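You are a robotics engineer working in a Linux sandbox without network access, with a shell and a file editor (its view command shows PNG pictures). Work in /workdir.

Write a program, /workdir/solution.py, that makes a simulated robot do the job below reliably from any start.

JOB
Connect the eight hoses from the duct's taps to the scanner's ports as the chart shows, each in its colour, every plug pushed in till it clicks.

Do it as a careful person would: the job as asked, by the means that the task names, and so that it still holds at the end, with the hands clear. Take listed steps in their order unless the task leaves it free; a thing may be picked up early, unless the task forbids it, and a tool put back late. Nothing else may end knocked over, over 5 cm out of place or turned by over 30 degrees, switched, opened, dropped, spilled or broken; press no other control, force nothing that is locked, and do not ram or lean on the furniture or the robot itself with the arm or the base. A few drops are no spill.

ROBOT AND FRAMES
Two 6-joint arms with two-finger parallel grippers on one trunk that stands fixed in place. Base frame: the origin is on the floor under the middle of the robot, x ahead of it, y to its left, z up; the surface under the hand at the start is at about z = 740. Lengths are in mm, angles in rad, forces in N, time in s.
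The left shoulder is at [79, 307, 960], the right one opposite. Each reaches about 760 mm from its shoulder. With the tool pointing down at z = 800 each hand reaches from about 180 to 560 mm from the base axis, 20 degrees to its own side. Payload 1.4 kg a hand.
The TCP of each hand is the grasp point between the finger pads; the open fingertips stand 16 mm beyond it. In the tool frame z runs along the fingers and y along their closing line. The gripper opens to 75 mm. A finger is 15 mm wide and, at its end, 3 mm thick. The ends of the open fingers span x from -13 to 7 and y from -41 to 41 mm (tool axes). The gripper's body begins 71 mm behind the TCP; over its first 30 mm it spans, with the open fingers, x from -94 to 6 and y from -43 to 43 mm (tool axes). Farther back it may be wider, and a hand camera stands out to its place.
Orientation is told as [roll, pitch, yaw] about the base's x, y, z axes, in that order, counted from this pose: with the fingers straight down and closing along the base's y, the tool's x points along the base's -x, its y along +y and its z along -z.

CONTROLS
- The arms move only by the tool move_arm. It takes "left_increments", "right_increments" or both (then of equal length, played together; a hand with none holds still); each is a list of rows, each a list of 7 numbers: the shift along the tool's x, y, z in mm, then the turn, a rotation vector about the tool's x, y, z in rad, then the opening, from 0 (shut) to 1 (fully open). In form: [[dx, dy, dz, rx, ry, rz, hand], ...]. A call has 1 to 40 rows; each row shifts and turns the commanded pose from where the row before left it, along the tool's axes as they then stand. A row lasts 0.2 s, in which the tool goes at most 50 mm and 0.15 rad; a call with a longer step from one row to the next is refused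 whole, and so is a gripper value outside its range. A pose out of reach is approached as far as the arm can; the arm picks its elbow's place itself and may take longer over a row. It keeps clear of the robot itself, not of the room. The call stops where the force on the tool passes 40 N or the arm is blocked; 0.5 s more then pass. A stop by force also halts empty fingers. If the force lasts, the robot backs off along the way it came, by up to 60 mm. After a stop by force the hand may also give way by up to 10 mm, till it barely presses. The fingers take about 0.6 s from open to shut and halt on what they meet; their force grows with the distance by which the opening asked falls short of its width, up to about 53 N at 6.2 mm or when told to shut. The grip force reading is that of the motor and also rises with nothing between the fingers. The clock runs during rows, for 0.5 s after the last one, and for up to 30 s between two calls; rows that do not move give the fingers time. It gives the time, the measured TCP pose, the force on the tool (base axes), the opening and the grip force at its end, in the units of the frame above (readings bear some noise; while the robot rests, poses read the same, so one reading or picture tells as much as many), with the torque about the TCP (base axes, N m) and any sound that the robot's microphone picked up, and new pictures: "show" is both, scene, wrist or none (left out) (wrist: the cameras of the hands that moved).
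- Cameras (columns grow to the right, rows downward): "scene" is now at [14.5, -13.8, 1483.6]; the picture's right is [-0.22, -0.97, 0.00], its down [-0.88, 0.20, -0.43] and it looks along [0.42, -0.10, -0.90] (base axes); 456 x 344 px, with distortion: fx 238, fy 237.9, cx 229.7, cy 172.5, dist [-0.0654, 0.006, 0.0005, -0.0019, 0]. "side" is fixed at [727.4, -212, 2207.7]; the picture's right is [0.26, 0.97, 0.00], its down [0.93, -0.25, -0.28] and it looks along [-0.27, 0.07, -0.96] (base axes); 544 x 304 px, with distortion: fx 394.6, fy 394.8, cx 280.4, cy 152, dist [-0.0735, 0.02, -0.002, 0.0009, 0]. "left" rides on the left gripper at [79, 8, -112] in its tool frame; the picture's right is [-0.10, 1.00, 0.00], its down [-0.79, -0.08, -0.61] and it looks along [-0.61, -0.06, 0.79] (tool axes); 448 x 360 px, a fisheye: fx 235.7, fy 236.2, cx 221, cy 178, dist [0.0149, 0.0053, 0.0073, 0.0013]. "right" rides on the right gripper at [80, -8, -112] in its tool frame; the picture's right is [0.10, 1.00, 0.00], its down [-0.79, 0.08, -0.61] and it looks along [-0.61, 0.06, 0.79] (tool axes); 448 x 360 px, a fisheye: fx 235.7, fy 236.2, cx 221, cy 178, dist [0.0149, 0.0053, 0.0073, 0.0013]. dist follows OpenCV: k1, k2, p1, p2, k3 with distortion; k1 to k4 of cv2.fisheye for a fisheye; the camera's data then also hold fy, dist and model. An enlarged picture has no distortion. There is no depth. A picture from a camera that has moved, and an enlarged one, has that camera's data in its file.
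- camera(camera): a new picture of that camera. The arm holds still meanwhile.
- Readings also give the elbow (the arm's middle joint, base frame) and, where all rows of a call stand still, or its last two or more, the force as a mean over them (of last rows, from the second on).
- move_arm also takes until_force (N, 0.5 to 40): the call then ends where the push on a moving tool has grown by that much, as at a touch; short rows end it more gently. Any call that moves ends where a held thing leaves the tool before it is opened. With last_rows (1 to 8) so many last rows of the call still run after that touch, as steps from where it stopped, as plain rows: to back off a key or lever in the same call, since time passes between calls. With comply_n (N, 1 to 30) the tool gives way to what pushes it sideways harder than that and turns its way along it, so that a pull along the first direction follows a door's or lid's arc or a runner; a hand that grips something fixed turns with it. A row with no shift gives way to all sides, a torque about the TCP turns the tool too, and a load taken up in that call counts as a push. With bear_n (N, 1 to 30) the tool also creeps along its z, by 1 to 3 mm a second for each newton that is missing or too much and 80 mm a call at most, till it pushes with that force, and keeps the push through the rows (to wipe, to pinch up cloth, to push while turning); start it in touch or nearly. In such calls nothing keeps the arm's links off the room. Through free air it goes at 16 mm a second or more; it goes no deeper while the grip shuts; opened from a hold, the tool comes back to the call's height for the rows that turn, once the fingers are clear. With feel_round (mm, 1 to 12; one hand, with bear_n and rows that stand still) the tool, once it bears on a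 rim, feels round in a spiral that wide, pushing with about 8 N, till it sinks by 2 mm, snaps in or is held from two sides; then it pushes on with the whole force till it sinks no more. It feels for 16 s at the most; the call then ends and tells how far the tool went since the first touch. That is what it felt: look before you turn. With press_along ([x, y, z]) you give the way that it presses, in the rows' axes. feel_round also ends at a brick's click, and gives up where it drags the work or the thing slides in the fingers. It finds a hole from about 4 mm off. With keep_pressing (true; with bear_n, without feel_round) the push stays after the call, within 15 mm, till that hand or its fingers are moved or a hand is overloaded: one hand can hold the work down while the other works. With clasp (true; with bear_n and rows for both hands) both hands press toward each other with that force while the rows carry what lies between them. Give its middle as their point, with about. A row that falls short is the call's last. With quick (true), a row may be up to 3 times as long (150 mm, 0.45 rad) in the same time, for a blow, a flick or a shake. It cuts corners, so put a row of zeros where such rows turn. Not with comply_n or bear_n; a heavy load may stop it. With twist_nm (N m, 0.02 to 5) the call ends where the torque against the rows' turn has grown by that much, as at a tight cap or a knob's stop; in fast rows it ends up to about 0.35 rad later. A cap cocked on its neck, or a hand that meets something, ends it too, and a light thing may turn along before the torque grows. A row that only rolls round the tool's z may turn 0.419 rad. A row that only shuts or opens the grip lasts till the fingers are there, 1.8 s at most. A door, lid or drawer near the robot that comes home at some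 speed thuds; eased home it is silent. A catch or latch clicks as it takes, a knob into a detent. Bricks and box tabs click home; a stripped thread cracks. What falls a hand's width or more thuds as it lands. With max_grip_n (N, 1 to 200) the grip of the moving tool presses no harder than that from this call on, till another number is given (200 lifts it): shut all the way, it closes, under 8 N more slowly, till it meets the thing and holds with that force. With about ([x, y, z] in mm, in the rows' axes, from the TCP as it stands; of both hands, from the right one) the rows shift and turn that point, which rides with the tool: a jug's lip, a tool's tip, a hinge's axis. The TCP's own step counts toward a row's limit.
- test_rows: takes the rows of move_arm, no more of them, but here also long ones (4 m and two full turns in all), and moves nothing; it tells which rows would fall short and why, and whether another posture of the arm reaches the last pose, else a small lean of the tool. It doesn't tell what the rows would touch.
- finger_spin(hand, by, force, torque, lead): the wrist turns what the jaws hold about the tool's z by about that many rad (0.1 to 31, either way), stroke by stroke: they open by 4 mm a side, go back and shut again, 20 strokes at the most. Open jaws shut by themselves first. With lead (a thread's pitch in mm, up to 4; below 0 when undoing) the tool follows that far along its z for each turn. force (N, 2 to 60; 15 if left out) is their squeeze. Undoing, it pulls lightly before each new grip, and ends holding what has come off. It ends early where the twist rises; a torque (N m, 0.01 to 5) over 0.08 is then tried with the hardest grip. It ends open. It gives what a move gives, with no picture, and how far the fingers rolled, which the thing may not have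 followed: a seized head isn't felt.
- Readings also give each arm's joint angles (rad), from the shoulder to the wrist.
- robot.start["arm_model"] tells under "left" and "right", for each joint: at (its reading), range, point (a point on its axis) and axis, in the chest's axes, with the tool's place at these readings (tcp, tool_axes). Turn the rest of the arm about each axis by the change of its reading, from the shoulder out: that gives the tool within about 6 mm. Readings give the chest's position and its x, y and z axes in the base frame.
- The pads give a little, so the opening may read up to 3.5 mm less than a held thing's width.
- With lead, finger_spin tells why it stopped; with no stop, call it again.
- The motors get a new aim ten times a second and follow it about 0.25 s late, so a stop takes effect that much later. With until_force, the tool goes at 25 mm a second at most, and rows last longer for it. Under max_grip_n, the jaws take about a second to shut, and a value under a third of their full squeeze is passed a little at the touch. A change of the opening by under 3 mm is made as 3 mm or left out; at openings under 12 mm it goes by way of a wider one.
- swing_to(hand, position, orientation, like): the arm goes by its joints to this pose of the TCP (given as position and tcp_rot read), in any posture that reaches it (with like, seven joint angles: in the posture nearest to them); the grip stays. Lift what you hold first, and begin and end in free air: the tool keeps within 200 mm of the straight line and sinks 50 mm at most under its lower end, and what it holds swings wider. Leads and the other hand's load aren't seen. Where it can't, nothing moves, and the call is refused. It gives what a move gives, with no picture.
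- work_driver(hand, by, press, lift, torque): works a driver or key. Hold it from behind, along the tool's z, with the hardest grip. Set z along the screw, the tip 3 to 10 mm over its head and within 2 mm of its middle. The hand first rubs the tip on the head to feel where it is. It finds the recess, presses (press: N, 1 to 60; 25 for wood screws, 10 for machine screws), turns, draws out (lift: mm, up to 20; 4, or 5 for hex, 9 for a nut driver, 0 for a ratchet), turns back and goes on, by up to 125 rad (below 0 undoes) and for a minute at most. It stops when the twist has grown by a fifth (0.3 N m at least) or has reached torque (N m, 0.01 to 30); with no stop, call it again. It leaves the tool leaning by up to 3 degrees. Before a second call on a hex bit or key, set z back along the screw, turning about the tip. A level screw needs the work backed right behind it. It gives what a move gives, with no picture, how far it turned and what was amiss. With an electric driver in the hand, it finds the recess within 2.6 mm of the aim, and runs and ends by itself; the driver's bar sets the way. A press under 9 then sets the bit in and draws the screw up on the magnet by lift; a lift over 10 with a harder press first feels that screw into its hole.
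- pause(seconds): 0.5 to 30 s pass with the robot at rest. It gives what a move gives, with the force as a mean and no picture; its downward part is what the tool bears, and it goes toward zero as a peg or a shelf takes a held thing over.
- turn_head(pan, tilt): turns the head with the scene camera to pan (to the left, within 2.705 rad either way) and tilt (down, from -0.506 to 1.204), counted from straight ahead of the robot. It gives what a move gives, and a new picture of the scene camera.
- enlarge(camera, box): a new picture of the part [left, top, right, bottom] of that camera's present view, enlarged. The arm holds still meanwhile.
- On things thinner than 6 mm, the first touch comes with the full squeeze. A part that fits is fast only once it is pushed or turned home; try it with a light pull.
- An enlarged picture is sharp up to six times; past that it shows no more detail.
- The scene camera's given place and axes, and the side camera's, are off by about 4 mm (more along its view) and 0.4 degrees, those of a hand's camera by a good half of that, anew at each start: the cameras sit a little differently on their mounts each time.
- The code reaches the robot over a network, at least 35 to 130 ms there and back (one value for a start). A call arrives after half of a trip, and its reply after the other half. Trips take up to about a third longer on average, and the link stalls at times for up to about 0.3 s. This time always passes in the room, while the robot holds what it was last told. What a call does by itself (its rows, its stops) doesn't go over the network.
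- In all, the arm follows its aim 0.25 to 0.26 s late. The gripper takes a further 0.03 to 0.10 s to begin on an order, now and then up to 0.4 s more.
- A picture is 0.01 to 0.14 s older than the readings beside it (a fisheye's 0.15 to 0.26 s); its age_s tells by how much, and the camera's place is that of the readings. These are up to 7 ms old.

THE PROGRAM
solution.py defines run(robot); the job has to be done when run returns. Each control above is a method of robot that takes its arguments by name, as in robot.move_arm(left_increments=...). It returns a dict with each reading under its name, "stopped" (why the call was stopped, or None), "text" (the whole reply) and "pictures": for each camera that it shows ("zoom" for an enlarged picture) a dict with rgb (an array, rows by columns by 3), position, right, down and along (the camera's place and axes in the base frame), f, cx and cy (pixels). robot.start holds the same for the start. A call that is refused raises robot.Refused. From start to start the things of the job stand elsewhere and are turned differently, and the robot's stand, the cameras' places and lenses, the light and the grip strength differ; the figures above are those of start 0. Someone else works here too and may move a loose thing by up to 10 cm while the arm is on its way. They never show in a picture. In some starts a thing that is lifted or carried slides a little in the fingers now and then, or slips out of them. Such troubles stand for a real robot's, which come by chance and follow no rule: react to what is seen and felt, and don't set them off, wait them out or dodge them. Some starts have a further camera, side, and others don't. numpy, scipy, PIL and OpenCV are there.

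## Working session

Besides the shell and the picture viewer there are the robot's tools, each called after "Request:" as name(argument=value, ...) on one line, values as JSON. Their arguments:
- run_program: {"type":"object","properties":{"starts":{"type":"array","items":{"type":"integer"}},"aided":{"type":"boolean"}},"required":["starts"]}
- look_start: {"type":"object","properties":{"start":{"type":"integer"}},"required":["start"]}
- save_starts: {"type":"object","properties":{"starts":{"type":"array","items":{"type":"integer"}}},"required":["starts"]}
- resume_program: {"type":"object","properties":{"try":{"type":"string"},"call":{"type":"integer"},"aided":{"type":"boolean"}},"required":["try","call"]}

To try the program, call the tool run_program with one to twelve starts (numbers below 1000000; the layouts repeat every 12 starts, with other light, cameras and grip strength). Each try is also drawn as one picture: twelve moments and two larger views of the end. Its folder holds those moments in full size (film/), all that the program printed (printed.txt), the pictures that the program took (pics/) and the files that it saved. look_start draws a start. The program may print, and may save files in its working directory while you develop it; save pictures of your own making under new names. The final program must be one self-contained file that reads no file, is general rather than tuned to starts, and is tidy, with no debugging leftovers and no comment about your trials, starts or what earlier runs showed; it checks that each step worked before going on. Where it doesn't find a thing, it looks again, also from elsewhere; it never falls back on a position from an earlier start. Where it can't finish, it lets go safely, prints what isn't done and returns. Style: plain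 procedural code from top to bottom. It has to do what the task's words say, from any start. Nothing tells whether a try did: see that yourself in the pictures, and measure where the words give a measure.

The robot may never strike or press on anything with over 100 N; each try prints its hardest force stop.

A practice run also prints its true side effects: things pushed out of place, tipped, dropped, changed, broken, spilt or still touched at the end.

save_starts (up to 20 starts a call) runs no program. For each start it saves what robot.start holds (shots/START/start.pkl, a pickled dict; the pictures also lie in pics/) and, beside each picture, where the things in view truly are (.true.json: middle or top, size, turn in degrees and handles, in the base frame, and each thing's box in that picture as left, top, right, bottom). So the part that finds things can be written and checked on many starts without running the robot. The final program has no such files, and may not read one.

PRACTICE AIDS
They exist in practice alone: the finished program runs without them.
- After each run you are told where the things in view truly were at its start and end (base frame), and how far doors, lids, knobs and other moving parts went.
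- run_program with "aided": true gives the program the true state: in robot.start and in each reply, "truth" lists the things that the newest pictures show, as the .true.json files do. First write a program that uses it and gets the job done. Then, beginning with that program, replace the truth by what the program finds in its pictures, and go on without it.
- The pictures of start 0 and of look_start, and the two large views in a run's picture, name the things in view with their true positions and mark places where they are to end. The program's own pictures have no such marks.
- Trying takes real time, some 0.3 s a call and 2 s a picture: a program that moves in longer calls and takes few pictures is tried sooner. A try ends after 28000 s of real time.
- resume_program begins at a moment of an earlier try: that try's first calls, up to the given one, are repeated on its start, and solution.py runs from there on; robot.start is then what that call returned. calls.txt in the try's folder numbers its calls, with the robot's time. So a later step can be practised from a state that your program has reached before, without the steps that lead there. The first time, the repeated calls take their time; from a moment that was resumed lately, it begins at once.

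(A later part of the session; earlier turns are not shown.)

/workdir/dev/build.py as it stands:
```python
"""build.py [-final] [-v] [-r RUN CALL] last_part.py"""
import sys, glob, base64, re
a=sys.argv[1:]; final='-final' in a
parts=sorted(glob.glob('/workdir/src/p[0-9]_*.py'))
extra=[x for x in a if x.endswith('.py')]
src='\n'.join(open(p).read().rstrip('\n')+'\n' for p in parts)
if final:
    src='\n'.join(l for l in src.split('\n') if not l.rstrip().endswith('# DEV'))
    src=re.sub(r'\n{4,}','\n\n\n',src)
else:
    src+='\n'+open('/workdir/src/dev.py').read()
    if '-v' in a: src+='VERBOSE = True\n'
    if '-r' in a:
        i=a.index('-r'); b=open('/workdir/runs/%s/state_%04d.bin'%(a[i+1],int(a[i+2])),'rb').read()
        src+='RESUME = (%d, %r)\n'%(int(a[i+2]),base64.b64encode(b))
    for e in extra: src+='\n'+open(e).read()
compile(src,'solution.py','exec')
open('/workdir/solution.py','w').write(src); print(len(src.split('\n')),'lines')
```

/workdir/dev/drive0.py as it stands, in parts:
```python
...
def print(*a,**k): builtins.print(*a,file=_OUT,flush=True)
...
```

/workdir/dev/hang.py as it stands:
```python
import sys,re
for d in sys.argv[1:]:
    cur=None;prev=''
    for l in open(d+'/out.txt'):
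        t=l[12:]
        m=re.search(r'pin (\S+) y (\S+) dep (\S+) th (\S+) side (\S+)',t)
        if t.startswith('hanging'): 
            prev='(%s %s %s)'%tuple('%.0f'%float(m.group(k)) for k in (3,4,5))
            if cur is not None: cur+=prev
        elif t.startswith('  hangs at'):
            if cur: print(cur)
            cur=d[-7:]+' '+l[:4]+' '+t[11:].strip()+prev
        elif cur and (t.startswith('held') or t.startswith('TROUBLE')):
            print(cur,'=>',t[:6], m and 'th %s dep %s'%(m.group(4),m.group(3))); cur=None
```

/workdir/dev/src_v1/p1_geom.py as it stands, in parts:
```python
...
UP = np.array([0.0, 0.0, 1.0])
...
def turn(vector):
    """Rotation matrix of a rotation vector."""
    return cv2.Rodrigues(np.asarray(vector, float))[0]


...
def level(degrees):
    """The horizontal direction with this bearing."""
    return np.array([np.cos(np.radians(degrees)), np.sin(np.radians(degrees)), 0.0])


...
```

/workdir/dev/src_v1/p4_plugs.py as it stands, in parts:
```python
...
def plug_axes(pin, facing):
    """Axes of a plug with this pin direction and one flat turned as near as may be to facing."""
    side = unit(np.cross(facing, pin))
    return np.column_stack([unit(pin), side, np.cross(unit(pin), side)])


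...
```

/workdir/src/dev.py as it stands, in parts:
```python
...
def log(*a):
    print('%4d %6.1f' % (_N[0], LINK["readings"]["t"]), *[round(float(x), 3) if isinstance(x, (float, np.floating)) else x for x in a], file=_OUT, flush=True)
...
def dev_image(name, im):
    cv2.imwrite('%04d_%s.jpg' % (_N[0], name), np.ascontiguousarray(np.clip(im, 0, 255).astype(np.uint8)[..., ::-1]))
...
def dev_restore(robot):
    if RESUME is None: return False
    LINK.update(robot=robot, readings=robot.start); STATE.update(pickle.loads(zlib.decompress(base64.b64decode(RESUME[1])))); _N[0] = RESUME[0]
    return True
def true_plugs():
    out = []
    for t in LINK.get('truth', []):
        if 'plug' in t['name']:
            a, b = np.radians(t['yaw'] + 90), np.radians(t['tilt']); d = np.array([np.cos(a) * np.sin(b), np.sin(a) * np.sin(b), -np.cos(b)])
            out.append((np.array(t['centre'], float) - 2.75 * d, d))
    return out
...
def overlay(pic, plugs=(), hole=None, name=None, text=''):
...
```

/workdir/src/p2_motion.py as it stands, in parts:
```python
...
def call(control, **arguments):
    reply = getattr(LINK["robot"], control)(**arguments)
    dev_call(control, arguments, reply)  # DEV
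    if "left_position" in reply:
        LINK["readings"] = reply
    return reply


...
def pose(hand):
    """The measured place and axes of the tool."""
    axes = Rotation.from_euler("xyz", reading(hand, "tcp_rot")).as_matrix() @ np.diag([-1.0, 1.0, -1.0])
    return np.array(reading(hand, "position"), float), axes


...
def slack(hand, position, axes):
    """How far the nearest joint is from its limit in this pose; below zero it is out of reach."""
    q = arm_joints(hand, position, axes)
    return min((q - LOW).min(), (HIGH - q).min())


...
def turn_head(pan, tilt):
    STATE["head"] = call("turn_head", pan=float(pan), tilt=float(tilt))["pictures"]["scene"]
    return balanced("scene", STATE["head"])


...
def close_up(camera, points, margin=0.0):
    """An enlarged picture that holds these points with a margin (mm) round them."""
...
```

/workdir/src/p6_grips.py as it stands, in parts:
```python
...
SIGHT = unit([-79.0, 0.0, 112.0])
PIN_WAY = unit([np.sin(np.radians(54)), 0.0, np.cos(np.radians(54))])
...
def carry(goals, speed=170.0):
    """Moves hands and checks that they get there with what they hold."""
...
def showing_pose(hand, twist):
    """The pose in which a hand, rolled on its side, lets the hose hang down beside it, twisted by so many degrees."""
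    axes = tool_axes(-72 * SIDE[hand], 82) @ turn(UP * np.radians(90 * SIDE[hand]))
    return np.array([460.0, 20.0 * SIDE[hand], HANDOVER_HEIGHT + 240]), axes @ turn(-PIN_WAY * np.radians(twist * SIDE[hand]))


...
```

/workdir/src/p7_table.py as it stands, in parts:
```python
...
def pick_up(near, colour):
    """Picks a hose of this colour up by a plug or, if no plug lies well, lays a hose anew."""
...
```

```bash
cd /workdir && python3 dev/sum.py runs/037_start* runs/031_start*; python3 dev/hang.py runs/037_start*; ls runs/037_start16 | grep -E "hanging|held" | tr '\n' ' '
```

```text
## runs/037_start16
13 D2: Slllh Hhhh f0.72/0.23 D+ 2+ D@28 2@28
79 C5: Slllh Hhhhhh f0.56/0.72 C+ 5+ C@28 5@28
153 B1: Slllh Hhhh f0.69/0.31 B+ 1+ B@28 1@28
221 A3: Slllh Hhhhhh f0.84/0.79 A+ 3+ A@28 3@28
293 E7: Slllh Hhhhhhh f1.06/0.3h Hhhh LOST(348) !348[the fingers did not close on the plug]
350 E7:h Hhhhh Hhhhhhhh f1.09/0.37h Hhhhhhhhh Hhhhhhh f1.32/0.27h Hhhhh f2.27/0.32h Hhhhhh Hhhhhhhhh Hhhhhh LOST(492) !492[the fingers did not close on the plug]
494 E7:h Hhhhhhhhh Hhhhhhhhh Hhhhhhhhh Hhhhh LOST(566) !566[the fingers did not close on the plug]
568 E7:h Hhhhhhh LOST(584) !584[the fingers did not close on the plug]
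586 E7:h Hhhhhhhhh Hhhhhhh LOST(621) !621[the fingers did not close on the plug] (624 left the tool)
## runs/037_start8
13 D2: Slllh Hhhhhh f0.66/0.98 D+ 2+ D@28~~~~ 2@32s
97 C5: Slllh Hhhhhhhhh Hhhhh f0.84/1.23h Hhhhh f0.77/0.83 C+ 5+ C@28~~~~ 5@32s
221 B1: Slllh Hhhhhhhhh Hhhh f0.45/0.32 B+ 1- 1+ B@28~~~~ (337 force) 1@38s
339 A3: Slllh Hhhhhh f0.63/0.82 A+ 3+ A@28~~~~ (423 force) 3@32s
425 E7: Slllh Hhhhh f1.43/0.63h Hhhhhh f1.04/0.61h Hhhhhhhhh Hhhhhhhhh Hhhhhhh LOST(539) !539[the fingers did not close on the plug]
541 E7:h Hhhhhhhhh Hhhh LOST(569) !569[the fingers did not close on the plug]
571 E7:h Hhhhhh LOST(585) !585[the fingers did not close on the plug]
587 E7:h Hhhhhhh Hhhhhhh LOST(619) !619[the fingers did not close on the plug]
621 E7:h Hhhhhh f1.1/0.62h Hhhhhhhhh Hhhhhhhhh Hhhhhh LOST(692) !692[the fingers did not close on the plug] (695 blocked) (696 left the tool)
## runs/031_start0
13 D2: Sllh Hhhhh f0.46/0.43 D+ 2+ D@27 2@32
84 C5: Sllllh Hhhhhh f1.12/0.78h Hhhhhh f0.98/0.93 C+ 5- 5+ C@27 (194 force) (196 force) (198 force) (200 force) !201[the plug does not click into hole 5]
202 C5: (203 force) !203[an arm was held up] (204 blocked)
204 C5: (205 force) !205[an arm was held up] (206 blocked)
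## runs/031_start3
13 D2: Sllh Hhhhh f0.46/0.63 D+ 2+ D@27 2@27
78 C5: Slllh Hhhhh f0.51/0.68 C+ 5+ C@27 5@32
151 B1: Sllh Hhhhhh f0.54/0.64 B+ 1+ B@27 1@32
222 A3: S !227[no red plug can be taken]
227 A3: S !232[no red plug can be taken]
232 A3: S !237[no red plug can be taken]
237 E7: Sllllh Hhhh f0.22/0.53 E+ 7+ E@27 7@27
305 F4: Sl (316 force) !316[an arm was held up]
316 F4: Sllll (339 thud)h Hhhh f0.34/0.78 F+ 4+ F@27 4@27
388 G8: Slllh Hhhhh f0.77/0.53 G+ 8+ G@27 8@27
469 H6: S !474[no blue plug can be taken]
474 H6: S !479[no blue plug can be taken]
479 H6: S !484[no blue plug can be taken]
## runs/031_start4
13 D2: Sllllh Hhhh f0.54/0.24 D+ 2+ D@27 2@27
86 C5: Slllh Hhhhhhh f0.66/0.94 C+ 5+ C@27 5@32
164 B1: Sllllh Hhhhhh f0.62/0.73 B- B+ 1+ B@27 1@32
256 A3: S !261[no red plug can be taken]
261 A3: S !266[no red plug can be taken]
266 A3: S !271[no red plug can be taken]
271 E7: Sllllh Hhhhhhhh f0.69/0.7 E+ 7+ E@27 7@32
348 F4: Sllllh Hhhh f0.31/0.7 F+ 4+ F@27 4@32
419 G8: Sllllh Hhhh f0.51/1.04h Hhhh !470[the hanging plug is not in view]
471 G8:h Hhhhhh !490[the hanging plug is not in view]
491 G8: !500[the hanging plug is not in view]
## runs/031_start9
13 D2: Sllh Hhhhhh f0.56/0.68 D+ 2+ D@27 2@27
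82 C5: Sllh Hhhhh f0.56/1.02h Hhhhhh f0.58/0.71 C+ 5- 5+ C@27 5@27
190 B1: Sllh Hhhhh f1.99/0.7h Hhhhhh f1.1/0.71h Hhhhh f0.48/0.68 B+ 1+ B@27 1@27
295 A3: S !303[the plug is not where it was seen]
303 A3: S !314[the plug is not where it was seen]
314 A3: S !325[the plug is not where it was seen]
325 E7: Sllll LOST(345) !345[the fingers did not close on the plug]
345 E7: (346 left the tool) Sllll (369 thud)h Hhhh (381 left the tool) !381[an arm was held up]
382 E7: LOST(382)h Hhhh !395[the hanging plug is not in view]
start16   34 [-10. -72. -55.] 0 68(82 62 3)(68 65 5)(37 60 -1)(11 55 1) => held r th 55.1 dep 10.3
start16  104 [ 23. -46. -26.] 0 68(120 54 -8)(76 53 -8)(42 53 0)(21 55 1)(16 58 -1)(12 59 -1) => held r th 59.8 dep 12.1
start16  178 [-15. -74. -52.] 0 68(80 59 4)(72 60 2)(38 64 1)(9 56 0) => held r th 55.7 dep 8.2
start16  246 [ 22. -40. -24.] 0 68(122 46 -9)(75 53 -8)(38 54 1)(21 55 -0)(16 57 -1)(13 58 -0) => held r th 59.3 dep 11.8
start16  318 [10. 26. -4.] 0 68(131 46 8)(69 48 8)(29 56 -0)(20 44 0)(0 67 -1)(15 59 0)(12 60 -0) => held l th 60.8 dep 14.3
start16  341 [ 22.  24. -11.] 0 68(138 55 -9)(74 40 7)(16 60 -1)(6 37 -17) => TROUBL None
start16  353 [ 20.  49. -12.] 0 68(114 47 4)(62 61 1)(56 57 26)(38 40 -18)(100 48 15)
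start16  365 [16. 59. 26.] 45 68(100 48 15)(70 49 6)(36 51 1)(29 56 0)(30 56 2)(23 58 3)(16 60 0)(12 61 0) => held l th 64.2 dep 11.1
start16  390 [ 29.  29. -17.] 0 68(134 41 1)(65 47 6)(32 53 -1)(26 56 1)(18 44 -10)(5 66 12)(8 63 -1)(9 62 -1)(93 48 -9)
start16  408 [13. 68. 18.] 45 68(93 48 -9)(84 44 3)(27 57 3)(19 39 -12)(1 43 28)(16 75 -11)(14 67 -12) => held l th 66.4 dep 16.2
start16  431 [ 34.  31. -19.] 0 68(134 41 -3)(65 41 5)(32 59 -1)(5 35 -17)(14 75 17) => held l th 75.7 dep 10.5
start16  450 [ 38.  29. -19.] 0 68(139 41 -6)(60 43 5)(36 57 -0)(23 59 -3)(40 55 12)(126 40 -5)
start16  463 [37. 42. 15.] 45 68(126 40 -5)(62 40 9)(18 59 -4)(21 55 -2)(23 55 0)(24 56 -0)(23 57 0)(19 59 -1)(170 49 -7)
start16  481 [ 44.  27. -35.] 0 38(170 49 -7)(69 42 -2)(30 56 -0)(27 51 -0)(18 56 -0)(6 62 1) => TROUBL None
start16  497 [ 35.  27. -15.] 0 68(138 51 -34)(67 42 4)(21 60 1)(23 50 -8)(27 56 9)(18 60 -1)(19 61 -0)(23 59 0)(121 46 8)
start16  515 [33. 45. 15.] 45 68(121 46 8)(65 41 7)(12 62 -3)(26 55 -4)(32 52 3)(21 57 1)(13 61 -1)(17 58 0)(165 50 4)
start16  533 [ 44.  34. -33.] 0 38(165 50 4)(70 44 -1)(34 55 -1)(22 57 -0)(31 53 -0)(25 55 0)(19 60 0)(23 58 1)(138 48 -12)
start16  557 [26. 58.  3.] 45 38(138 48 -12)(78 42 -3)(26 56 1)(22 54 -0)(11 60 -0) => TROUBL None
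start16  571 [ 55.  45. -23.] 0 68(128 48 7)(57 43 20)(44 56 -15)(24 55 -2)(22 56 1)(28 54 1)(14 61 -3) => TROUBL None
start16  589 [ 44.  61. -21.] 0 68(108 52 6)(72 59 7)(43 41 -12)(34 53 10)(17 65 7)(26 54 -7)(18 58 -1)(13 59 2)(117 48 6)
start16  608 [30. 50.  8.] 45 68(117 48 6)(64 42 0)(11 46 11)(16 68 -5)(15 58 -3)(18 56 -1)(11 59 1) => TROUBL None
_start8   34 [ 27. -42. -40.] 0 68(124 48 -8)(74 53 -8)(45 57 1)(22 55 1)(17 60 -2)(13 58 1) => held r th 58.0 dep 13.5
_start8  122 [ 23. -47. -41.] 0 68(118 62 -5)(80 53 -6)(42 57 0)(16 59 8)(20 55 -10)(13 58 -0)(10 59 2)(9 60 0)(98 56 2)
_start8  140 [ 19. -67. -14.] 45 68(98 56 2)(76 55 -3)(40 58 -6)(25 53 1)(9 59 -1) => held r th 60.3 dep 8.1
_start8  159 [ 33. -62. -51.] 0 68(106 39 -5)(81 54 -5)(52 49 -1)(18 55 -0)(11 58 0) => held r th 56.2 dep 15.5
_start8  246 [-13. -82. -68.] 0 68(74 58 4)(39 72 2)(49 49 1)(27 62 2)(-7 37 -0)(12 85 -5)(20 45 5)(-0 42 2)(62 66 6)
_start8  265 [-18. -91. -47.] 45 68(62 66 6)(79 58 10)(41 65 3)(8 56 1) => held r th 56.3 dep 8.2
_start8  364 [ 24. -47. -41.] 0 68(117 63 -8)(79 54 -7)(43 56 0)(19 56 1)(17 57 -2)(12 59 0) => held r th 59.7 dep 10.7
_start8  450 [ 4. 19.  9.] 0 68(135 46 12)(68 49 12)(31 55 -0)(24 54 1)(13 58 -0) => held l th 60.5 dep 9.8
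_start8  469 [17. 37.  2.] 0 68(122 53 26)(68 51 -6)(45 50 16)(18 57 1)(19 56 -1)(12 58 0) => held l th 58.6 dep 16.4
_start8  490 [15. 52. -3.] 0 68(108 54 -4)(92 45 12)(31 55 -2)(32 54 1)(22 57 1)(21 58 2)(7 62 2)(14 59 -1)(102 35 11)
_start8  508 [ 8. 57. 26.] 45 68(102 35 11)(66 44 14)(44 56 -5)(29 54 0)(22 46 -8)(10 63 7)(20 59 1)(21 60 -2)(167 43 2)
_start8  526 [38. 24. -4.] 0 38(167 43 2)(59 41 2)(28 56 1)(26 53 -0)(16 58 1)(15 57 0)(6 62 -0) => TROUBL None
_start8  544 [12. 43. -2.] 0 68(116 46 -4)(94 45 -10)(28 58 20)(25 55 1)(18 57 1)(16 57 -1)(8 60 0)(8 60 -0)(101 47 -3)
_start8  562 [ 5. 58. 23.] 45 68(101 47 -3)(70 43 14)(32 59 -3)(13 35 -10) => TROUBL None
_start8  574 [14. 48. -3.] 0 68(113 57 18)(81 53 16)(36 49 -6)(22 54 -1)(20 51 4)(8 61 -3) => TROUBL None
_start8  590 [14. 55. -3.] 0 68(104 47 8)(70 49 24)(57 52 -15)(10 44 -7)(-10 86 11)(53 39 -4)(99 50 8)
_start8  606 [ 8. 60. 24.] 45 68(99 50 8)(80 42 7)(27 60 4)(28 53 -2)(10 38 -8)(-5 66 25)(9 62 -10) => TROUBL None
_start8  624 [23. 48. -2.] 0 68(115 33 10)(75 55 11)(49 48 -1)(22 56 1)(23 54 1)(12 60 2) => held l th 59.0 dep 17.1
_start8  645 [16. 52. -3.] 0 68(109 29 11)(81 40 10)(38 62 -1)(28 57 -5)(29 52 5)(18 58 6)(10 62 -1)(13 59 -0)(106 48 12)
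_start8  663 [12. 53. 26.] 45 68(106 48 12)(77 42 10)(19 61 -0)(22 58 -2)(27 55 -1)(22 56 6)(11 61 0)(9 60 0)(153 46 2)
_start8  681 [28. 34. -6.] 0 38(153 46 2)(68 44 3)(34 55 1)(24 54 -0)(25 54 0)(14 59 0) => TROUBL None
0029_held.jpg 0034_hanging.jpg 0036_hanging.jpg 0038_hanging.jpg 0040_hanging.jpg 0042_held.jpg 0044_held.jpg 0045_held.jpg 0048_held.jpg 0057_held.jpg 0099_held.jpg 0104_hanging.jpg 0106_hanging.jpg 0108_hanging.jpg 0110_hanging.jpg 0112_hanging.jpg 0114_hanging.jpg 0116_held.jpg 0118_held.jpg 0119_held.jpg 0122_held.jpg 0133_held.jpg 0173_held.jpg 0178_hanging.jpg 0180_hanging.jpg 0182_hanging.jpg 0184_hanging.jpg 0186_held.jpg 0188_held.jpg 0189_held.jpg 0192_held.jpg 0203_held.jpg 0241_held.jpg 0246_hanging.jpg 0248_hanging.jpg 0250_hanging.jpg 0252_hanging.jpg 0254_hanging.jpg 0256_hanging.jpg 0258_held.jpg 0260_held.jpg 0261_held.jpg 0264_held.jpg 0276_held.jpg 0313_held.jpg 0318_hanging.jpg 0320_hanging.jpg 0322_hanging.jpg 0324_hanging.jpg 0326_hanging.jpg 0328_hanging.jpg 0330_hanging.jpg 0332_held.jpg 0334_held.jpg 0335_held.jpg 0341_hanging.jpg 0343_hanging.jpg 0345_hanging.jpg 0347_hanging.jpg 0353_hanging.jpg 0355_hanging.jpg 0358_hanging.jpg 0361_hanging.jpg 0365_hanging.jpg 0367_hanging.jpg 0369_hanging.jpg 0371_hanging.jpg 0373_hanging.jpg 0375_hanging.jpg 0377_hanging.jpg 0379_hanging.jpg 0381_held.jpg 0383_held.jpg 0384_held.jpg 0390_hanging.jpg 0392_hanging.jpg 0394_hanging.jpg 0396_hanging.jpg 0398_hanging.jpg 0400_hanging.jpg 0402_hanging.jpg 0404_hanging.jpg 0408_hanging.jpg 0410_hanging.jpg 0412_hanging.jpg 0414_hanging.jpg 0416_hanging.jpg 0418_hanging.jpg 0420_hanging.jpg 0422_held.jpg 0424_held.jpg 0425_held.jpg 0431_hanging.jpg 0433_hanging.jpg 0435_hanging.jpg 0437_hanging.jpg 0439_hanging.jpg 0441_held.jpg 0443_held.jpg 0444_held.jpg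 0450_hanging.jpg 0452_hanging.jpg 0454_hanging.jpg 0456_hanging.jpg 0459_hanging.jpg 0463_hanging.jpg 0465_hanging.jpg 0467_hanging.jpg 0469_hanging.jpg 0471_hanging.jpg 0473_hanging.jpg 0475_hanging.jpg 0477_hanging.jpg 0481_hanging.jpg 0483_hanging.jpg 0485_hanging.jpg 0487_hanging.jpg 0489_hanging.jpg 0491_hanging.jpg 0497_hanging.jpg 0499_hanging.jpg 0501_hanging.jpg 0503_hanging.jpg 0505_hanging.jpg 0507_hanging.jpg 0509_hanging.jpg 0511_hanging.jpg 0515_hanging.jpg 0517_hanging.jpg 0519_hanging.jpg 0521_hanging.jpg 0523_hanging.jpg 0525_hanging.jpg 0527_hanging.jpg 0529_hanging.jpg 0533_hanging.jpg 0535_hanging.jpg 0537_hanging.jpg 0539_hanging.jpg 0541_hanging.jpg 0543_hanging.jpg 0545_hanging.jpg 0547_hanging.jpg 0557_hanging.jpg 0559_hanging.jpg 0561_hanging.jpg 0563_hanging.jpg 0565_hanging.jpg 0571_hanging.jpg 0573_hanging.jpg 0575_hanging.jpg 0577_hanging.jpg 0579_hanging.jpg 0581_hanging.jpg 0583_hanging.jpg 0589_hanging.jpg 0591_hanging.jpg 0594_hanging.jpg 0596_hanging.jpg 0598_hanging.jpg 0600_hanging.jpg 0602_hanging.jpg 0604_hanging.jpg 0608_hanging.jpg 0610_hanging.jpg 0612_hanging.jpg 0614_hanging.jpg 0616_hanging.jpg 0618_hanging.jpg 0620_hanging.jpg 
```

```bash
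cd /workdir && awk '$1>=325 && $1<=400' runs/037_start16/out.txt | cut -c1-220
```

```text
 326  486.6 hanging l [378. -15. 994.] pin 9.0 y -4.5 dep 0.3 th 67.3 side -1.1 roll 26 mis 0.03 q 0.85 w 74.9
 328  489.2 hanging l [378. -17. 994.] pin 7.6 y -0.6 dep 15.2 th 59.3 side 0.5 roll 28 mis 0.04 q 0.90 w 74.9
 330  491.3 hanging l [377. -20. 995.] pin 10.1 y -1.2 dep 12.2 th 60.4 side -0.2 roll -29 mis 0.03 q 0.86 w 74.9
 332  493.5 held l [380. -21. 992.] pin 13.1 y -0.1 dep 14.3 th 60.8 side -1.0 roll 28 mis 0.06 q 0.81 w 12.6
 334  499.4 held l [ 369.   97. 1040.] pin 13.2 y -0.0 dep 14.2 th 60.7 side -0.9 roll 28 mis 0.06 q 0.88 w 12.6
 335  499.4 held r [ 431.  -96. 1048.] pin 6.5 y -0.2 dep 11.2 th 54.9 side 0.6 roll -4 mis 0.06 q 0.88 w 15.1
 335  499.4 faults [np.float64(1.06), np.float64(0.3)]
 341  513.0 hanging l [391. -24. 989.] pin 19.5 y 30.5 dep 138.0 th 55.4 side -8.9 roll -20 mis 0.14 q 0.00 w 74.9
 341  513.0   hangs at [ 22.  24. -11.] 0 68
 343  515.7 hanging l [397. -24. 986.] pin 11.9 y 6.7 dep 74.0 th 40.4 side 6.6 roll 17 mis 0.04 q 0.00 w 74.9
 345  518.1 hanging l [395.  -5. 984.] pin 6.4 y 6.0 dep 16.2 th 60.1 side -0.9 roll 9 mis 0.02 q 0.84 w 74.9
 347  520.3 hanging l [391.   1. 982.] pin 8.7 y -1.9 dep 5.5 th 37.4 side -17.4 roll -1 mis 0.15 q 0.58 w 74.9
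 348  522.5 LOST left 0.0
 348  522.5 TROUBLE the fingers did not close on the plug
 350  525.2 ====== ('E', '7', 'blue')
 350  525.2 checkpoint
 353  529.1 hanging l [389.   2. 988.] pin 26.0 y 35.0 dep 113.9 th 46.7 side 4.2 roll -2 mis 0.09 q 0.00 w 74.5
 353  529.1   hangs at [ 20.  49. -12.] 0 68
 355  531.7 hanging l [370.   1. 986.] pin 11.3 y -16.6 dep 61.8 th 60.6 side 1.3 roll 23 mis 0.10 q 0.00 w 74.5
 358  533.5 hanging l [405.  -6. 984.] pin 6.5 y 31.9 dep 55.7 th 56.8 side 25.6 roll -27 mis 0.15 q 0.00 w 74.5
 361  536.9 hanging l [400. -39. 980.] pin 4.6 y -17.9 dep 37.6 th 39.7 side -18.2 roll 16 mis 0.06 q 0.00 w 74.5
 365  543.8 hanging l [ 386.   11. 1026.] pin -18.8 y 37.0 dep 100.3 th 47.8 side 15.4 roll 27 mis 0.10 q 0.00 w 74.5
 365  543.8   hangs at [16. 59. 26.] 45 68
 367  546.6 hanging l [ 381.   11. 1026.] pin 8.2 y -4.2 dep 70.0 th 49.1 side 5.7 roll 14 mis 0.04 q 0.00 w 74.5
 369  548.7 hanging l [ 385.   10. 1023.] pin 12.7 y 3.5 dep 35.8 th 51.3 side 1.2 roll 5 mis 0.03 q 0.83 w 74.5
 371  551.1 hanging l [ 396.   -3. 1019.] pin 13.6 y 5.0 dep 28.7 th 55.9 side 0.4 roll 12 mis 0.06 q 0.83 w 74.5
 373  553.2 hanging l [ 410.  -16. 1016.] pin 12.6 y 11.2 dep 29.8 th 56.1 side 1.8 roll 22 mis 0.03 q 0.79 w 74.5
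 375  555.5 hanging l [ 432.  -22. 1017.] pin 11.3 y 16.5 dep 23.1 th 57.6 side 3.0 roll -27 mis 0.04 q 0.87 w 74.5
 377  557.8 hanging l [ 437.  -25. 1018.] pin 8.5 y 3.5 dep 16.3 th 60.0 side 0.3 roll -21 mis 0.05 q 0.86 w 74.5
 379  559.8 hanging l [ 440.  -25. 1019.] pin 7.8 y 3.6 dep 11.7 th 61.2 side 0.5 roll -15 mis 0.05 q 0.88 w 74.5
 381  561.9 held l [ 437.  -26. 1018.] pin 7.8 y -0.1 dep 11.1 th 64.2 side -0.7 roll 29 mis 0.09 q 0.86 w 13.0
 383  567.1 held l [ 370.   95. 1048.] pin 7.9 y -0.4 dep 11.7 th 63.9 side -0.1 roll 28 mis 0.06 q 0.87 w 13.0
 384  567.1 held r [ 429.  -95. 1045.] pin 6.7 y 0.3 dep 11.8 th 54.9 side 0.0 roll -2 mis 0.08 q 0.90 w 15.1
 384  567.1 faults [np.float64(1.09), np.float64(0.37)]
 390  580.8 hanging l [399. -18. 983.] pin 30.7 y 37.4 dep 134.0 th 41.0 side 1.1 roll -12 mis 0.08 q 0.00 w 74.5
 390  580.8   hangs at [ 29.  29. -17.] 0 68
 392  583.6 hanging l [401. -10. 980.] pin 10.0 y 5.8 dep 64.9 th 47.2 side 6.0 roll -20 mis 0.04 q 0.00 w 74.5
 394  585.9 hanging l [400.  -8. 979.] pin 10.8 y -1.4 dep 31.7 th 52.8 side -0.8 roll 9 mis 0.02 q 0.82 w 74.5
 396  588.3 hanging l [411. -20. 980.] pin 9.7 y 5.4 dep 26.4 th 56.4 side 0.6 roll 16 mis 0.06 q 0.76 w 74.5
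 398  590.4 hanging l [417. -23. 980.] pin 8.4 y 5.5 dep 18.0 th 44.2 side -9.9 roll 25 mis 0.12 q 0.55 w 74.5
 400  593.3 hanging l [421. -14. 982.] pin 3.5 y 5.0 dep 5.1 th 65.6 side 12.5 roll 5 mis 0.06 q 0.79 w 74.5
```

```bash
cd /workdir && cat montage.py; R=runs/037_start16; python3 montage.py tmp/m.png 4 0.7 $R/0341_hanging.jpg $R/0343_hanging.jpg $R/0345_hanging.jpg $R/0347_hanging.jpg $R/0353_hanging.jpg $R/0355_hanging.jpg $R/0358_hanging.jpg $R/0361_hanging.jpg $R/0481_hanging.jpg $R/0487_hanging.jpg $R/0489_hanging.jpg $R/0491_hanging.jpg; ls $R | grep -v jpg | head -30; ls $R/film
```

```text
import sys, cv2, numpy as np
def montage(files, out, cols=3, scale=1.0, label=True):
    ims=[cv2.imread(f) if isinstance(f,str) else f for f in files]
    names=[f if isinstance(f,str) else '' for f in files]
    keep=[i for i,m in enumerate(ims) if m is not None]
    ims=[ims[i] for i in keep]; names=[names[i] for i in keep]
    ims=[cv2.resize(m,None,fx=scale,fy=scale,interpolation=cv2.INTER_CUBIC if scale>1 else cv2.INTER_AREA) for m in ims]
    h=max(m.shape[0] for m in ims); w=max(m.shape[1] for m in ims)
    rows=(len(ims)+cols-1)//cols
    M=np.zeros((rows*h,cols*w,3),np.uint8)
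    for i,m in enumerate(ims):
        m=m.copy()
        if label and names[i]:
            cv2.putText(m,'/'.join(names[i].split('/')[-3:]).replace('/pics/',' ').replace('.png',''),(3,12),cv2.FONT_HERSHEY_SIMPLEX,0.4,(0,255,255),1)
        M[(i//cols)*h:(i//cols)*h+m.shape[0],(i%cols)*w:(i%cols)*w+m.shape[1]]=m
    cv2.imwrite(out,M)
if __name__=='__main__':
    montage(sys.argv[4:],sys.argv[1],int(sys.argv[2]),float(sys.argv[3]))
calls.txt
film
film.png
out.txt
pics
printed.txt
solution.py
state_0013.bin
state_0045.bin
state_0079.bin
state_0119.bin
state_0153.bin
state_0189.bin
state_0221.bin
state_0261.bin
state_0293.bin
state_0350.bin
state_0494.bin
state_0568.bin
state_0586.bin
00_0s.png
01_32s.png
02_76s.png
03_117s.png
04_163s.png
05_230s.png
06_321s.png
07_441s.png
08_610s.png
09_717s.png
10_839s.png
11_915s.png
```

View /workdir/tmp/m.png

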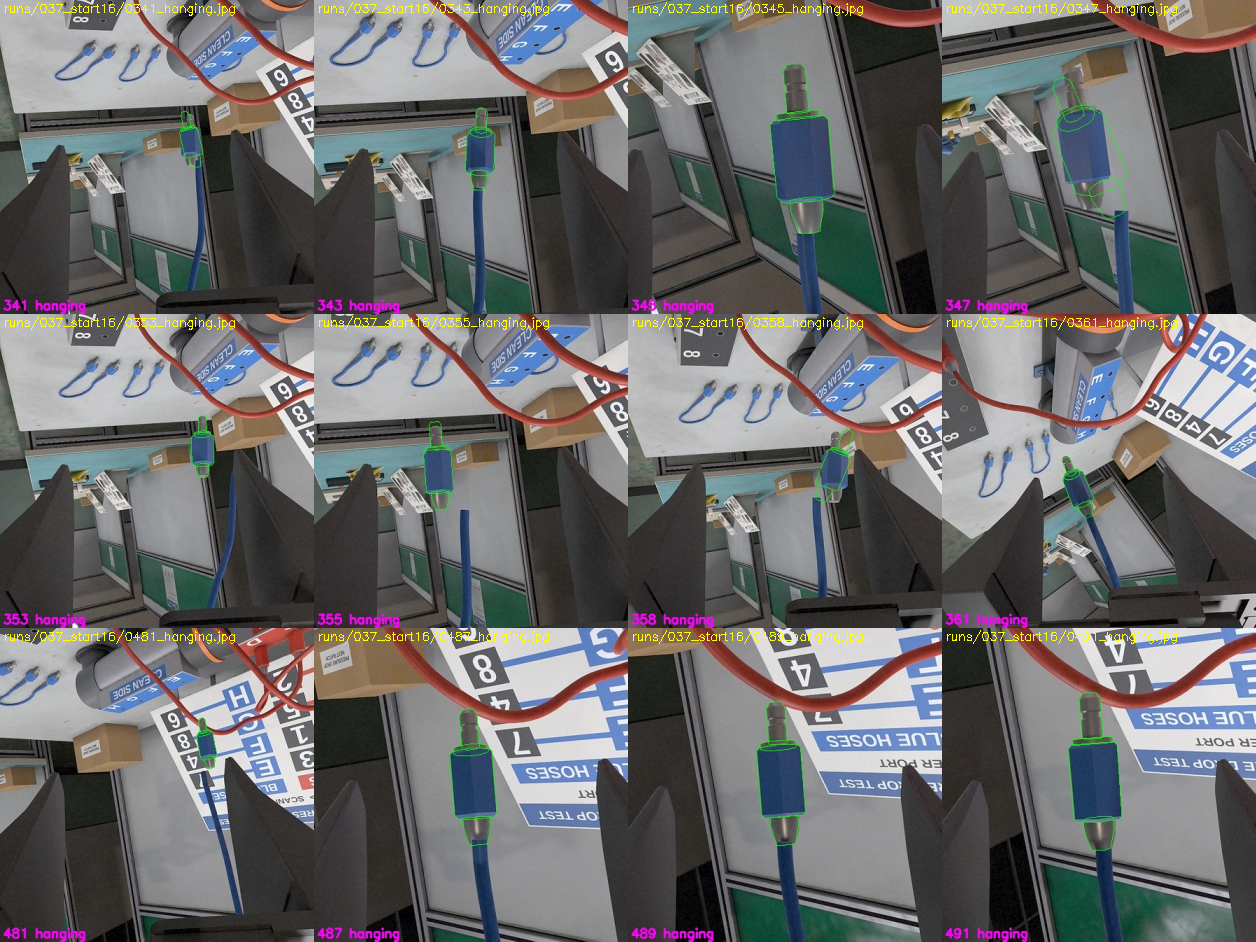

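```bash
cd /workdir && cat dev/off.py | head -40; cat > dev/o17.py <<'EOF'
import sys; sys.path.insert(0,'/workdir/dev')
import numpy as np, glob
src='\n'.join(open(p).read() for p in sorted(glob.glob('/workdir/src/p[0-9]_*.py')))
exec(src)
# holder pose from hose exit direction psi (heading), eps (elevation), tau twist (0: tool y horizontal, camera above)
def holder(psi,eps,tau):
    d=np.cos(np.radians(eps))*level(psi)+np.sin(np.radians(eps))*UP
    upish=-np.sin(np.radians(eps))*level(psi)+np.cos(np.radians(eps))*UP
    return plug_axes(-d,-upish)@turn([np.radians(tau),0,0])@plug_axes(PIN_WAY,SIGHT).T
hand='left'
for pos in ([430,20,1240],[380,60,1260],[480,60,1240]):
  print(pos)
  for eps in (30,0,-25,-45,-65,-89):
    for tau in (-135,-90,-45,0,45,90,135,180):
        ok=[psi for psi in range(0,360,10) if slack(hand,np.array(pos,float),holder(psi,eps,tau))>0.05]
        if ok:
            runs=[];s=ok[0];p=s
            for v in ok[1:]:
                if v!=p+10: runs.append((s,p)); s=v
                p=v
            runs.append((s,p))
            print('  eps',eps,'tau',tau,runs)
p,R=showing_pose('left',0); print(-R@PIN_WAY, R)
EOF
python3 dev/o17.py
```

```text
import sys, json, glob, pickle, os
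sys.path.insert(0,'/workdir')
import numpy as np, cv2
from montage import montage
np.set_printoptions(precision=2, suppress=True, linewidth=170)
def use(*parts, ns):
    for p in parts: exec(compile(open('/workdir/src/'+p).read(),p,'exec'),ns)
def loadpic(f):
    f=f.replace('.png','').replace('.json','')
    p=json.load(open(f+'.json')); p['rgb']=cv2.imread(f+'.png')[:,:,::-1].copy()
    for k in ('position','right','down','along'): p[k]=np.array(p[k],float)
    return p
def bgr(a): 
    a=np.clip(a,0,255).astype(np.uint8)
    return np.ascontiguousarray(a[:,:,::-1]) if a.ndim==3 else cv2.cvtColor(a,cv2.COLOR_GRAY2BGR)
def useall(ns):
    for p in sorted(glob.glob('/workdir/src/p[0-9]_*.py')): exec(compile(open(p).read(),p,'exec'),ns)
    ns['log']=lambda *a: print('   ',*[round(float(x),3) if isinstance(x,(float,np.floating)) else x for x in a]) if ns.get('SAY',True) else None
    for n in ('dev_call','dev_move','dev_keep','dev_image','dev_checkpoint','dev_plug','dev_choices'): ns[n]=lambda *a: None
def fake_close_up(ns, files):
    pics=[loadpic(f) for f in files]
    def close_up(camera, points, least=76):
        def q(p):
            u=ns['project'](p,np.reshape(points,(-1,3))); h,w=p['rgb'].shape[:2]
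            return ((u[:,0]>0)&(u[:,0]<w)&(u[:,1]>0)&(u[:,1]<h)).mean()+p['f']*1e-5
        return max(pics,key=q)
    ns['close_up']=close_up
    return pics
def devtools(ns):
    s=open('/workdir/src/dev.py').read(); exec(s[s.index('def overlay'):],ns)
[430, 20, 1240]
  eps 30 tau -135 [(120, 240)]
  eps 30 tau -90 [(150, 240)]
  eps 30 tau 90 [(40, 140)]
  eps 30 tau 135 [(50, 170)]
  eps 30 tau 180 [(100, 190)]
  eps 0 tau -135 [(160, 210)]
  eps 0 tau -90 [(140, 260)]
  eps 0 tau -45 [(190, 220)]
  eps 0 tau 45 [(70, 90)]
  eps 0 tau 90 [(30, 150)]
  eps 0 tau 135 [(70, 130)]
  eps -25 tau -90 [(150, 200)]
  eps -25 tau -45 [(220, 230)]
  eps -25 tau 45 [(50, 60)]
  eps -25 tau 90 [(90, 140)]
  eps -45 tau -90 [(160, 170)]
  eps -45 tau 90 [(110, 120)]
[380, 60, 1260]
  eps 30 tau -135 [(120, 230)]
  eps 30 tau -90 [(150, 250)]
  eps 30 tau 90 [(40, 140)]
  eps 30 tau 135 [(50, 160)]
  eps 30 tau 180 [(100, 190)]
  eps 0 tau -135 [(150, 210)]
  eps 0 tau -90 [(140, 250)]
  eps 0 tau -45 [(190, 220)]
  eps 0 tau 45 [(70, 90)]
  eps 0 tau 90 [(30, 150)]
  eps 0 tau 135 [(70, 130)]
  eps -25 tau -90 [(150, 200)]
  eps -25 tau -45 [(220, 230)]
  eps -25 tau 45 [(50, 70)]
  eps -25 tau 90 [(90, 140)]
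  eps -45 tau -90 [(160, 180)]
  eps -45 tau 90 [(110, 120)]
[480, 60, 1240]
  eps 30 tau -135 [(130, 250)]
  eps 30 tau -90 [(150, 250)]
  eps 30 tau 90 [(50, 150)]
  eps 30 tau 135 [(50, 170)]
  eps 30 tau 180 [(100, 200)]
  eps 0 tau -135 [(160, 220)]
  eps 0 tau -90 [(140, 260)]
  eps 0 tau -45 [(200, 220)]
  eps 0 tau 45 [(80, 100)]
  eps 0 tau 90 [(40, 160)]
  eps 0 tau 135 [(80, 140)]
  eps -25 tau -90 [(150, 210)]
  eps -25 tau -45 [(230, 240)]
  eps -25 tau 45 [(60, 70)]
  eps -25 tau 90 [(90, 150)]
  eps -45 tau -90 [(170, 180)]
  eps -45 tau 90 [(120, 130)]
[-0.94928885  0.30357668  0.0818039 ] [[ 9.51056516e-01  4.30068534e-02  3.06009662e-01]
 [ 3.09016994e-01 -1.32361485e-01 -9.41800900e-01]
 [-6.06364310e-17  9.90268069e-01 -1.39173101e-01]]
```

```bash
cd /workdir && cat > dev/e26.py <<'EOF'
def holder(psi,eps,tau):
    d=np.cos(np.radians(eps))*level(psi)+np.sin(np.radians(eps))*UP
    upish=-np.sin(np.radians(eps))*level(psi)+np.cos(np.radians(eps))*UP
    return plug_axes(-d,-upish)@turn([np.radians(tau),0,0])@plug_axes(PIN_WAY,SIGHT).T
def hang_truth(hand):
    call('camera',camera='scene')
    ps=[p for p in true_plugs() if p[0][2]>900 and p[0][2]<1150]
    return ps[0] if ps else None
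def run(robot):
    dev_restore(robot)
    hand='left'
    pick_up(hand,'red')
    turn_head(0,0.75)
    first=True
    for psi,eps,tau in ((162,5,-90),(200,0,-90),(180,-25,-90),(165,-45,-90),(200,0,-45),(180,0,-135),(180,30,-90),(180,30,-135),(150,30,180),(120,30,135),(120,30,90),(120,0,90),(120,-25,90),(115,-45,90),(80,0,45),(100,0,135)):
        tool=np.array([460.,20 if tau<0 else -20,1260]),holder(psi,eps,tau)
        if slack(hand,*tool)<0.02: log('skip',psi,eps,tau); continue
        carry({hand:tool},140)
        if first:
            for k in range(24):
                p=hang_truth(hand); log('swing',p and p[0].round(1),p and p[1].round(2))
                if k%8==7: call('pause',seconds=4)
        first=False
        call('pause',seconds=3)
        got=[hang_truth(hand) for k in range(4)]; got=[g for g in got if g]
        F=turn(UP*np.radians(psi))
        if got:
            P=np.array([F.T@(g[0]-pose(hand)[0]) for g in got]); D=np.array([F.T@g[1] for g in got])
            log('HANG',psi,eps,tau,P.mean(0).round(),np.ptp(P,axis=0).round(),np.degrees(np.arcsin(D.mean(0)[:2])).round())
        else: log('HANG',psi,eps,tau,'none')
        dev_image('scene',overlay(close_up('scene',pose(hand)[0]-(40,0,140),200),text='%d %d %d'%(psi,eps,tau)))
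EOF
python3 dev/build.py -r 037_start16 13 dev/e26.py
```

```text
1721 lines
```

Request:
resume_program(try="037_start16", call=13, aided=true)

```text
start 16: the program ran to its end; ended at 160 s after 151 calls; force stops 0; side effects: red test hose b is still touched; red test hose is still touched; picture: runs/038_start16/film.png
truly, at the start (base frame, mm): red test hose middle [457.0, 271.0, 745.0]; red hose plug middle [406.0, 182.0, 747.0], turned 162.0 degrees; red hose plug middle [446.0, 168.0, 747.0], turned 163.0 degrees; red test hose middle [298.0, 310.0, 744.0]; red hose plug middle [279.0, 209.0, 747.0], turned -179.0 degrees; red hose plug middle [321.0, 210.0, 747.0], turned -179.0 degrees; red test hose middle [499.0, 329.0, 744.0]; red hose plug middle [488.0, 227.0, 747.0], turned -174.0 degrees; red hose plug middle [532.0, 232.0, 747.0], turned -173.0 degrees; red test hose middle [646.0, 301.0, 744.0]; red hose plug middle [637.0, 199.0, 747.0], turned -173.0 degrees; red hose plug middle [679.0, 204.0, 747.0], turned -173.0 degrees; blue test hose middle [276.0, -393.0, 744.0]; blue hose plug middle [312.0, -297.0, 747.0], turned -32.0 degrees; blue hose plug middle [348.0, -319.0, 747.0], turned -32.0 degrees; blue test hose middle [389.0, -457.0, 744.0]
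truly, at the end (base frame, mm): red test hose middle [457.0, 271.0, 745.0]; red hose plug middle [406.0, 182.0, 747.0], turned 162.0 degrees; red hose plug middle [446.0, 168.0, 747.0], turned 163.0 degrees; red test hose middle [411.0, -7.0, 1200.0]; red hose plug middle [388.0, 29.0, 1051.0], turned -121.0 degrees; red hose plug middle [478.0, -36.0, 1257.0], turned 14.0 degrees; red test hose middle [499.0, 329.0, 744.0]; red hose plug middle [488.0, 227.0, 747.0], turned -174.0 degrees; red hose plug middle [532.0, 232.0, 747.0], turned -173.0 degrees; red test hose middle [646.0, 301.0, 744.0]; red hose plug middle [637.0, 199.0, 747.0], turned -173.0 degrees; red hose plug middle [679.0, 204.0, 747.0], turned -173.0 degrees; blue test hose middle [276.0, -393.0, 744.0]; blue hose plug middle [312.0, -297.0, 747.0], turned -32.0 degrees; blue hose plug middle [348.0, -319.0, 747.0], turned -32.0 degrees; blue test hose middle [389.0, -457.0, 744.0]
```

```bash
cd /workdir && grep -E "swing|HANG|skip" runs/038_start16/out.txt | cut -c1-150; python3 montage.py tmp/m.png 4 0.6 runs/038_start16/*_scene.jpg; python3 dev/build.py -r 037_start16 79 dev/e26.py
```

```text
  34   47.7 swing [357.4 -19.3 967.7] [-0.14  0.13 -0.98]
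  35   47.7 swing [355.4 -22.4 968.7] [-0.15  0.14 -0.98]
  36   47.7 swing [353.5 -27.4 969.7] [-0.17  0.15 -0.97]
  37   47.7 swing [352.5 -32.4 970.7] [-0.19  0.16 -0.97]
  38   47.7 swing [352.6 -38.5 971.6] [-0.21  0.17 -0.96]
  39   47.7 swing [353.6 -41.5 972.6] [-0.22  0.17 -0.96]
  40   47.7 swing [355.6 -43.4 972.6] [-0.22  0.16 -0.96]
  41   47.7 swing [357.6 -43.4 971.6] [-0.23  0.16 -0.96]
  43   52.8 swing [356.5 -31.4 968.7] [-0.19  0.15 -0.97]
  44   52.8 swing [354.5 -31.4 969.7] [-0.19  0.15 -0.97]
  45   52.8 swing [354.5 -32.4 969.7] [-0.19  0.15 -0.97]
  46   52.8 swing [354.5 -33.4 969.7] [-0.19  0.15 -0.97]
  47   52.8 swing [356.5 -34.4 969.7] [-0.19  0.15 -0.97]
  48   52.8 swing [358.5 -34.4 969.7] [-0.19  0.15 -0.97]
  49   52.8 swing [360.5 -34.4 968.7] [-0.19  0.15 -0.97]
  50   52.8 swing [362.5 -34.4 968.7] [-0.18  0.14 -0.97]
  52   58.0 swing [357.5 -33.4 969.7] [-0.19  0.15 -0.97]
  53   58.0 swing [357.5 -33.4 969.7] [-0.19  0.15 -0.97]
  54   58.0 swing [358.5 -33.4 969.7] [-0.19  0.15 -0.97]
  55   58.0 swing [358.5 -32.4 968.7] [-0.19  0.15 -0.97]
  56   58.0 swing [359.5 -32.4 968.7] [-0.18  0.14 -0.97]
  57   58.0 swing [360.5 -32.4 968.7] [-0.18  0.14 -0.97]
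  58   58.0 swing [360.5 -32.4 968.7] [-0.18  0.14 -0.97]
  59   58.0 swing [360.5 -32.4 968.7] [-0.18  0.14 -0.97]
  65   66.6 HANG 162 5 -90 [  82.   81. -288.] [0. 0. 0.] [13. -5.]
  72   73.1 HANG 200 0 -90 [  86.   78. -294.] [1. 1. 0.] [12. -6.]
  79   79.2 HANG 180 -25 -90 [  73.   68. -312.] [1. 2. 1.] [  8. -10.]
  86   85.1 HANG 165 -45 -90 [  59.   61. -317.] [1. 1. 0.] [  4. -13.]
  93   93.0 HANG 200 0 -45 [  77.   47. -297.] [2. 1. 0.] [13.  2.]
 100  101.5 HANG 180 0 -135 [  97.   81. -270.] [0. 1. 0.] [  3. -14.]
 107  108.4 HANG 180 30 -90 [  99.   70. -265.] [0. 1. 0.] [13. -3.]
 114  115.1 HANG 180 30 -135 [  83.   94. -252.] [1. 1. 1.] [11. -8.]
 121  121.5 HANG 150 30 180 [  53.  103. -230.] [0. 1. 1.] [  9. -10.]
 128  128.0 HANG 120 30 135 [  23.  105. -209.] [1. 3. 1.] [  9. -11.]
 135  134.7 HANG 120 30 90 [   4.  100. -179.] [0. 2. 1.] [  5. -15.]
 142  140.8 HANG 120 0 90 [  31.   72. -163.] [1. 1. 0.] [-10.  -9.]
 149  146.7 HANG 120 -25 90 [  64.   56. -156.] [0. 0. 0.] [-11.   1.]
 156  152.4 HANG 115 -45 90 [  34.   57. -174.] [0. 0. 0.] [-7. -0.]
 157  152.4 skip 80 0 45
 163  159.7 HANG 100 0 135 [  63.   64. -203.] [0. 0. 0.] [ -9. -11.]
1721 lines
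```

View /workdir/tmp/m.png

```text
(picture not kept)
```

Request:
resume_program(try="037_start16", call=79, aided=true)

```text
start 16: the program ran to its end; ended at 266 s after 155 calls; force stops 0; side effects: red test hose a is still touched; red test hose is still touched; picture: runs/039_start16/film.png
truly, at the start (base frame, mm): red test hose middle [457.0, 271.0, 745.0]; red hose plug middle [406.0, 182.0, 747.0], turned 162.0 degrees; red hose plug middle [446.0, 168.0, 747.0], turned 163.0 degrees; red test hose middle [298.0, 310.0, 744.0]; red hose plug middle [279.0, 209.0, 747.0], turned -179.0 degrees; red hose plug middle [321.0, 210.0, 747.0], turned -179.0 degrees; red test hose middle [499.0, 329.0, 744.0]; red hose plug middle [488.0, 227.0, 747.0], turned -174.0 degrees; red hose plug middle [532.0, 232.0, 747.0], turned -173.0 degrees; red test hose middle [646.0, 301.0, 744.0]; red hose plug middle [637.0, 199.0, 747.0], turned -173.0 degrees; red hose plug middle [679.0, 204.0, 747.0], turned -173.0 degrees; blue test hose middle [276.0, -393.0, 744.0]; blue hose plug middle [312.0, -297.0, 747.0], turned -32.0 degrees; blue hose plug middle [348.0, -319.0, 747.0], turned -32.0 degrees; blue test hose middle [389.0, -457.0, 744.0]
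truly, at the end (base frame, mm): red test hose middle [405.0, 31.0, 1234.0]; red hose plug middle [478.0, -35.0, 1258.0], turned 14.0 degrees; red hose plug middle [408.0, 13.0, 1096.0], turned 5.0 degrees; red test hose middle [472.0, 41.0, 890.0]; red hose plug middle [387.0, 55.0, 790.0], turned 44.0 degrees; red hose plug middle [555.0, 5.0, 856.0], turned 43.0 degrees; red test hose middle [460.0, 306.0, 744.0]; red hose plug middle [492.0, 208.0, 747.0], turned -148.0 degrees; red hose plug middle [536.0, 235.0, 747.0], turned -147.0 degrees; red test hose middle [646.0, 301.0, 744.0]; red hose plug middle [637.0, 199.0, 747.0], turned -173.0 degrees; red hose plug middle [679.0, 204.0, 747.0], turned -173.0 degrees; blue test hose middle [276.0, -393.0, 744.0]; blue hose plug middle [312.0, -297.0, 747.0], turned -32.0 degrees; blue hose plug middle [348.0, -319.0, 747.0], turned -32.0 degrees; blue test hose middle [389.0, -457.0, 744.0]
```

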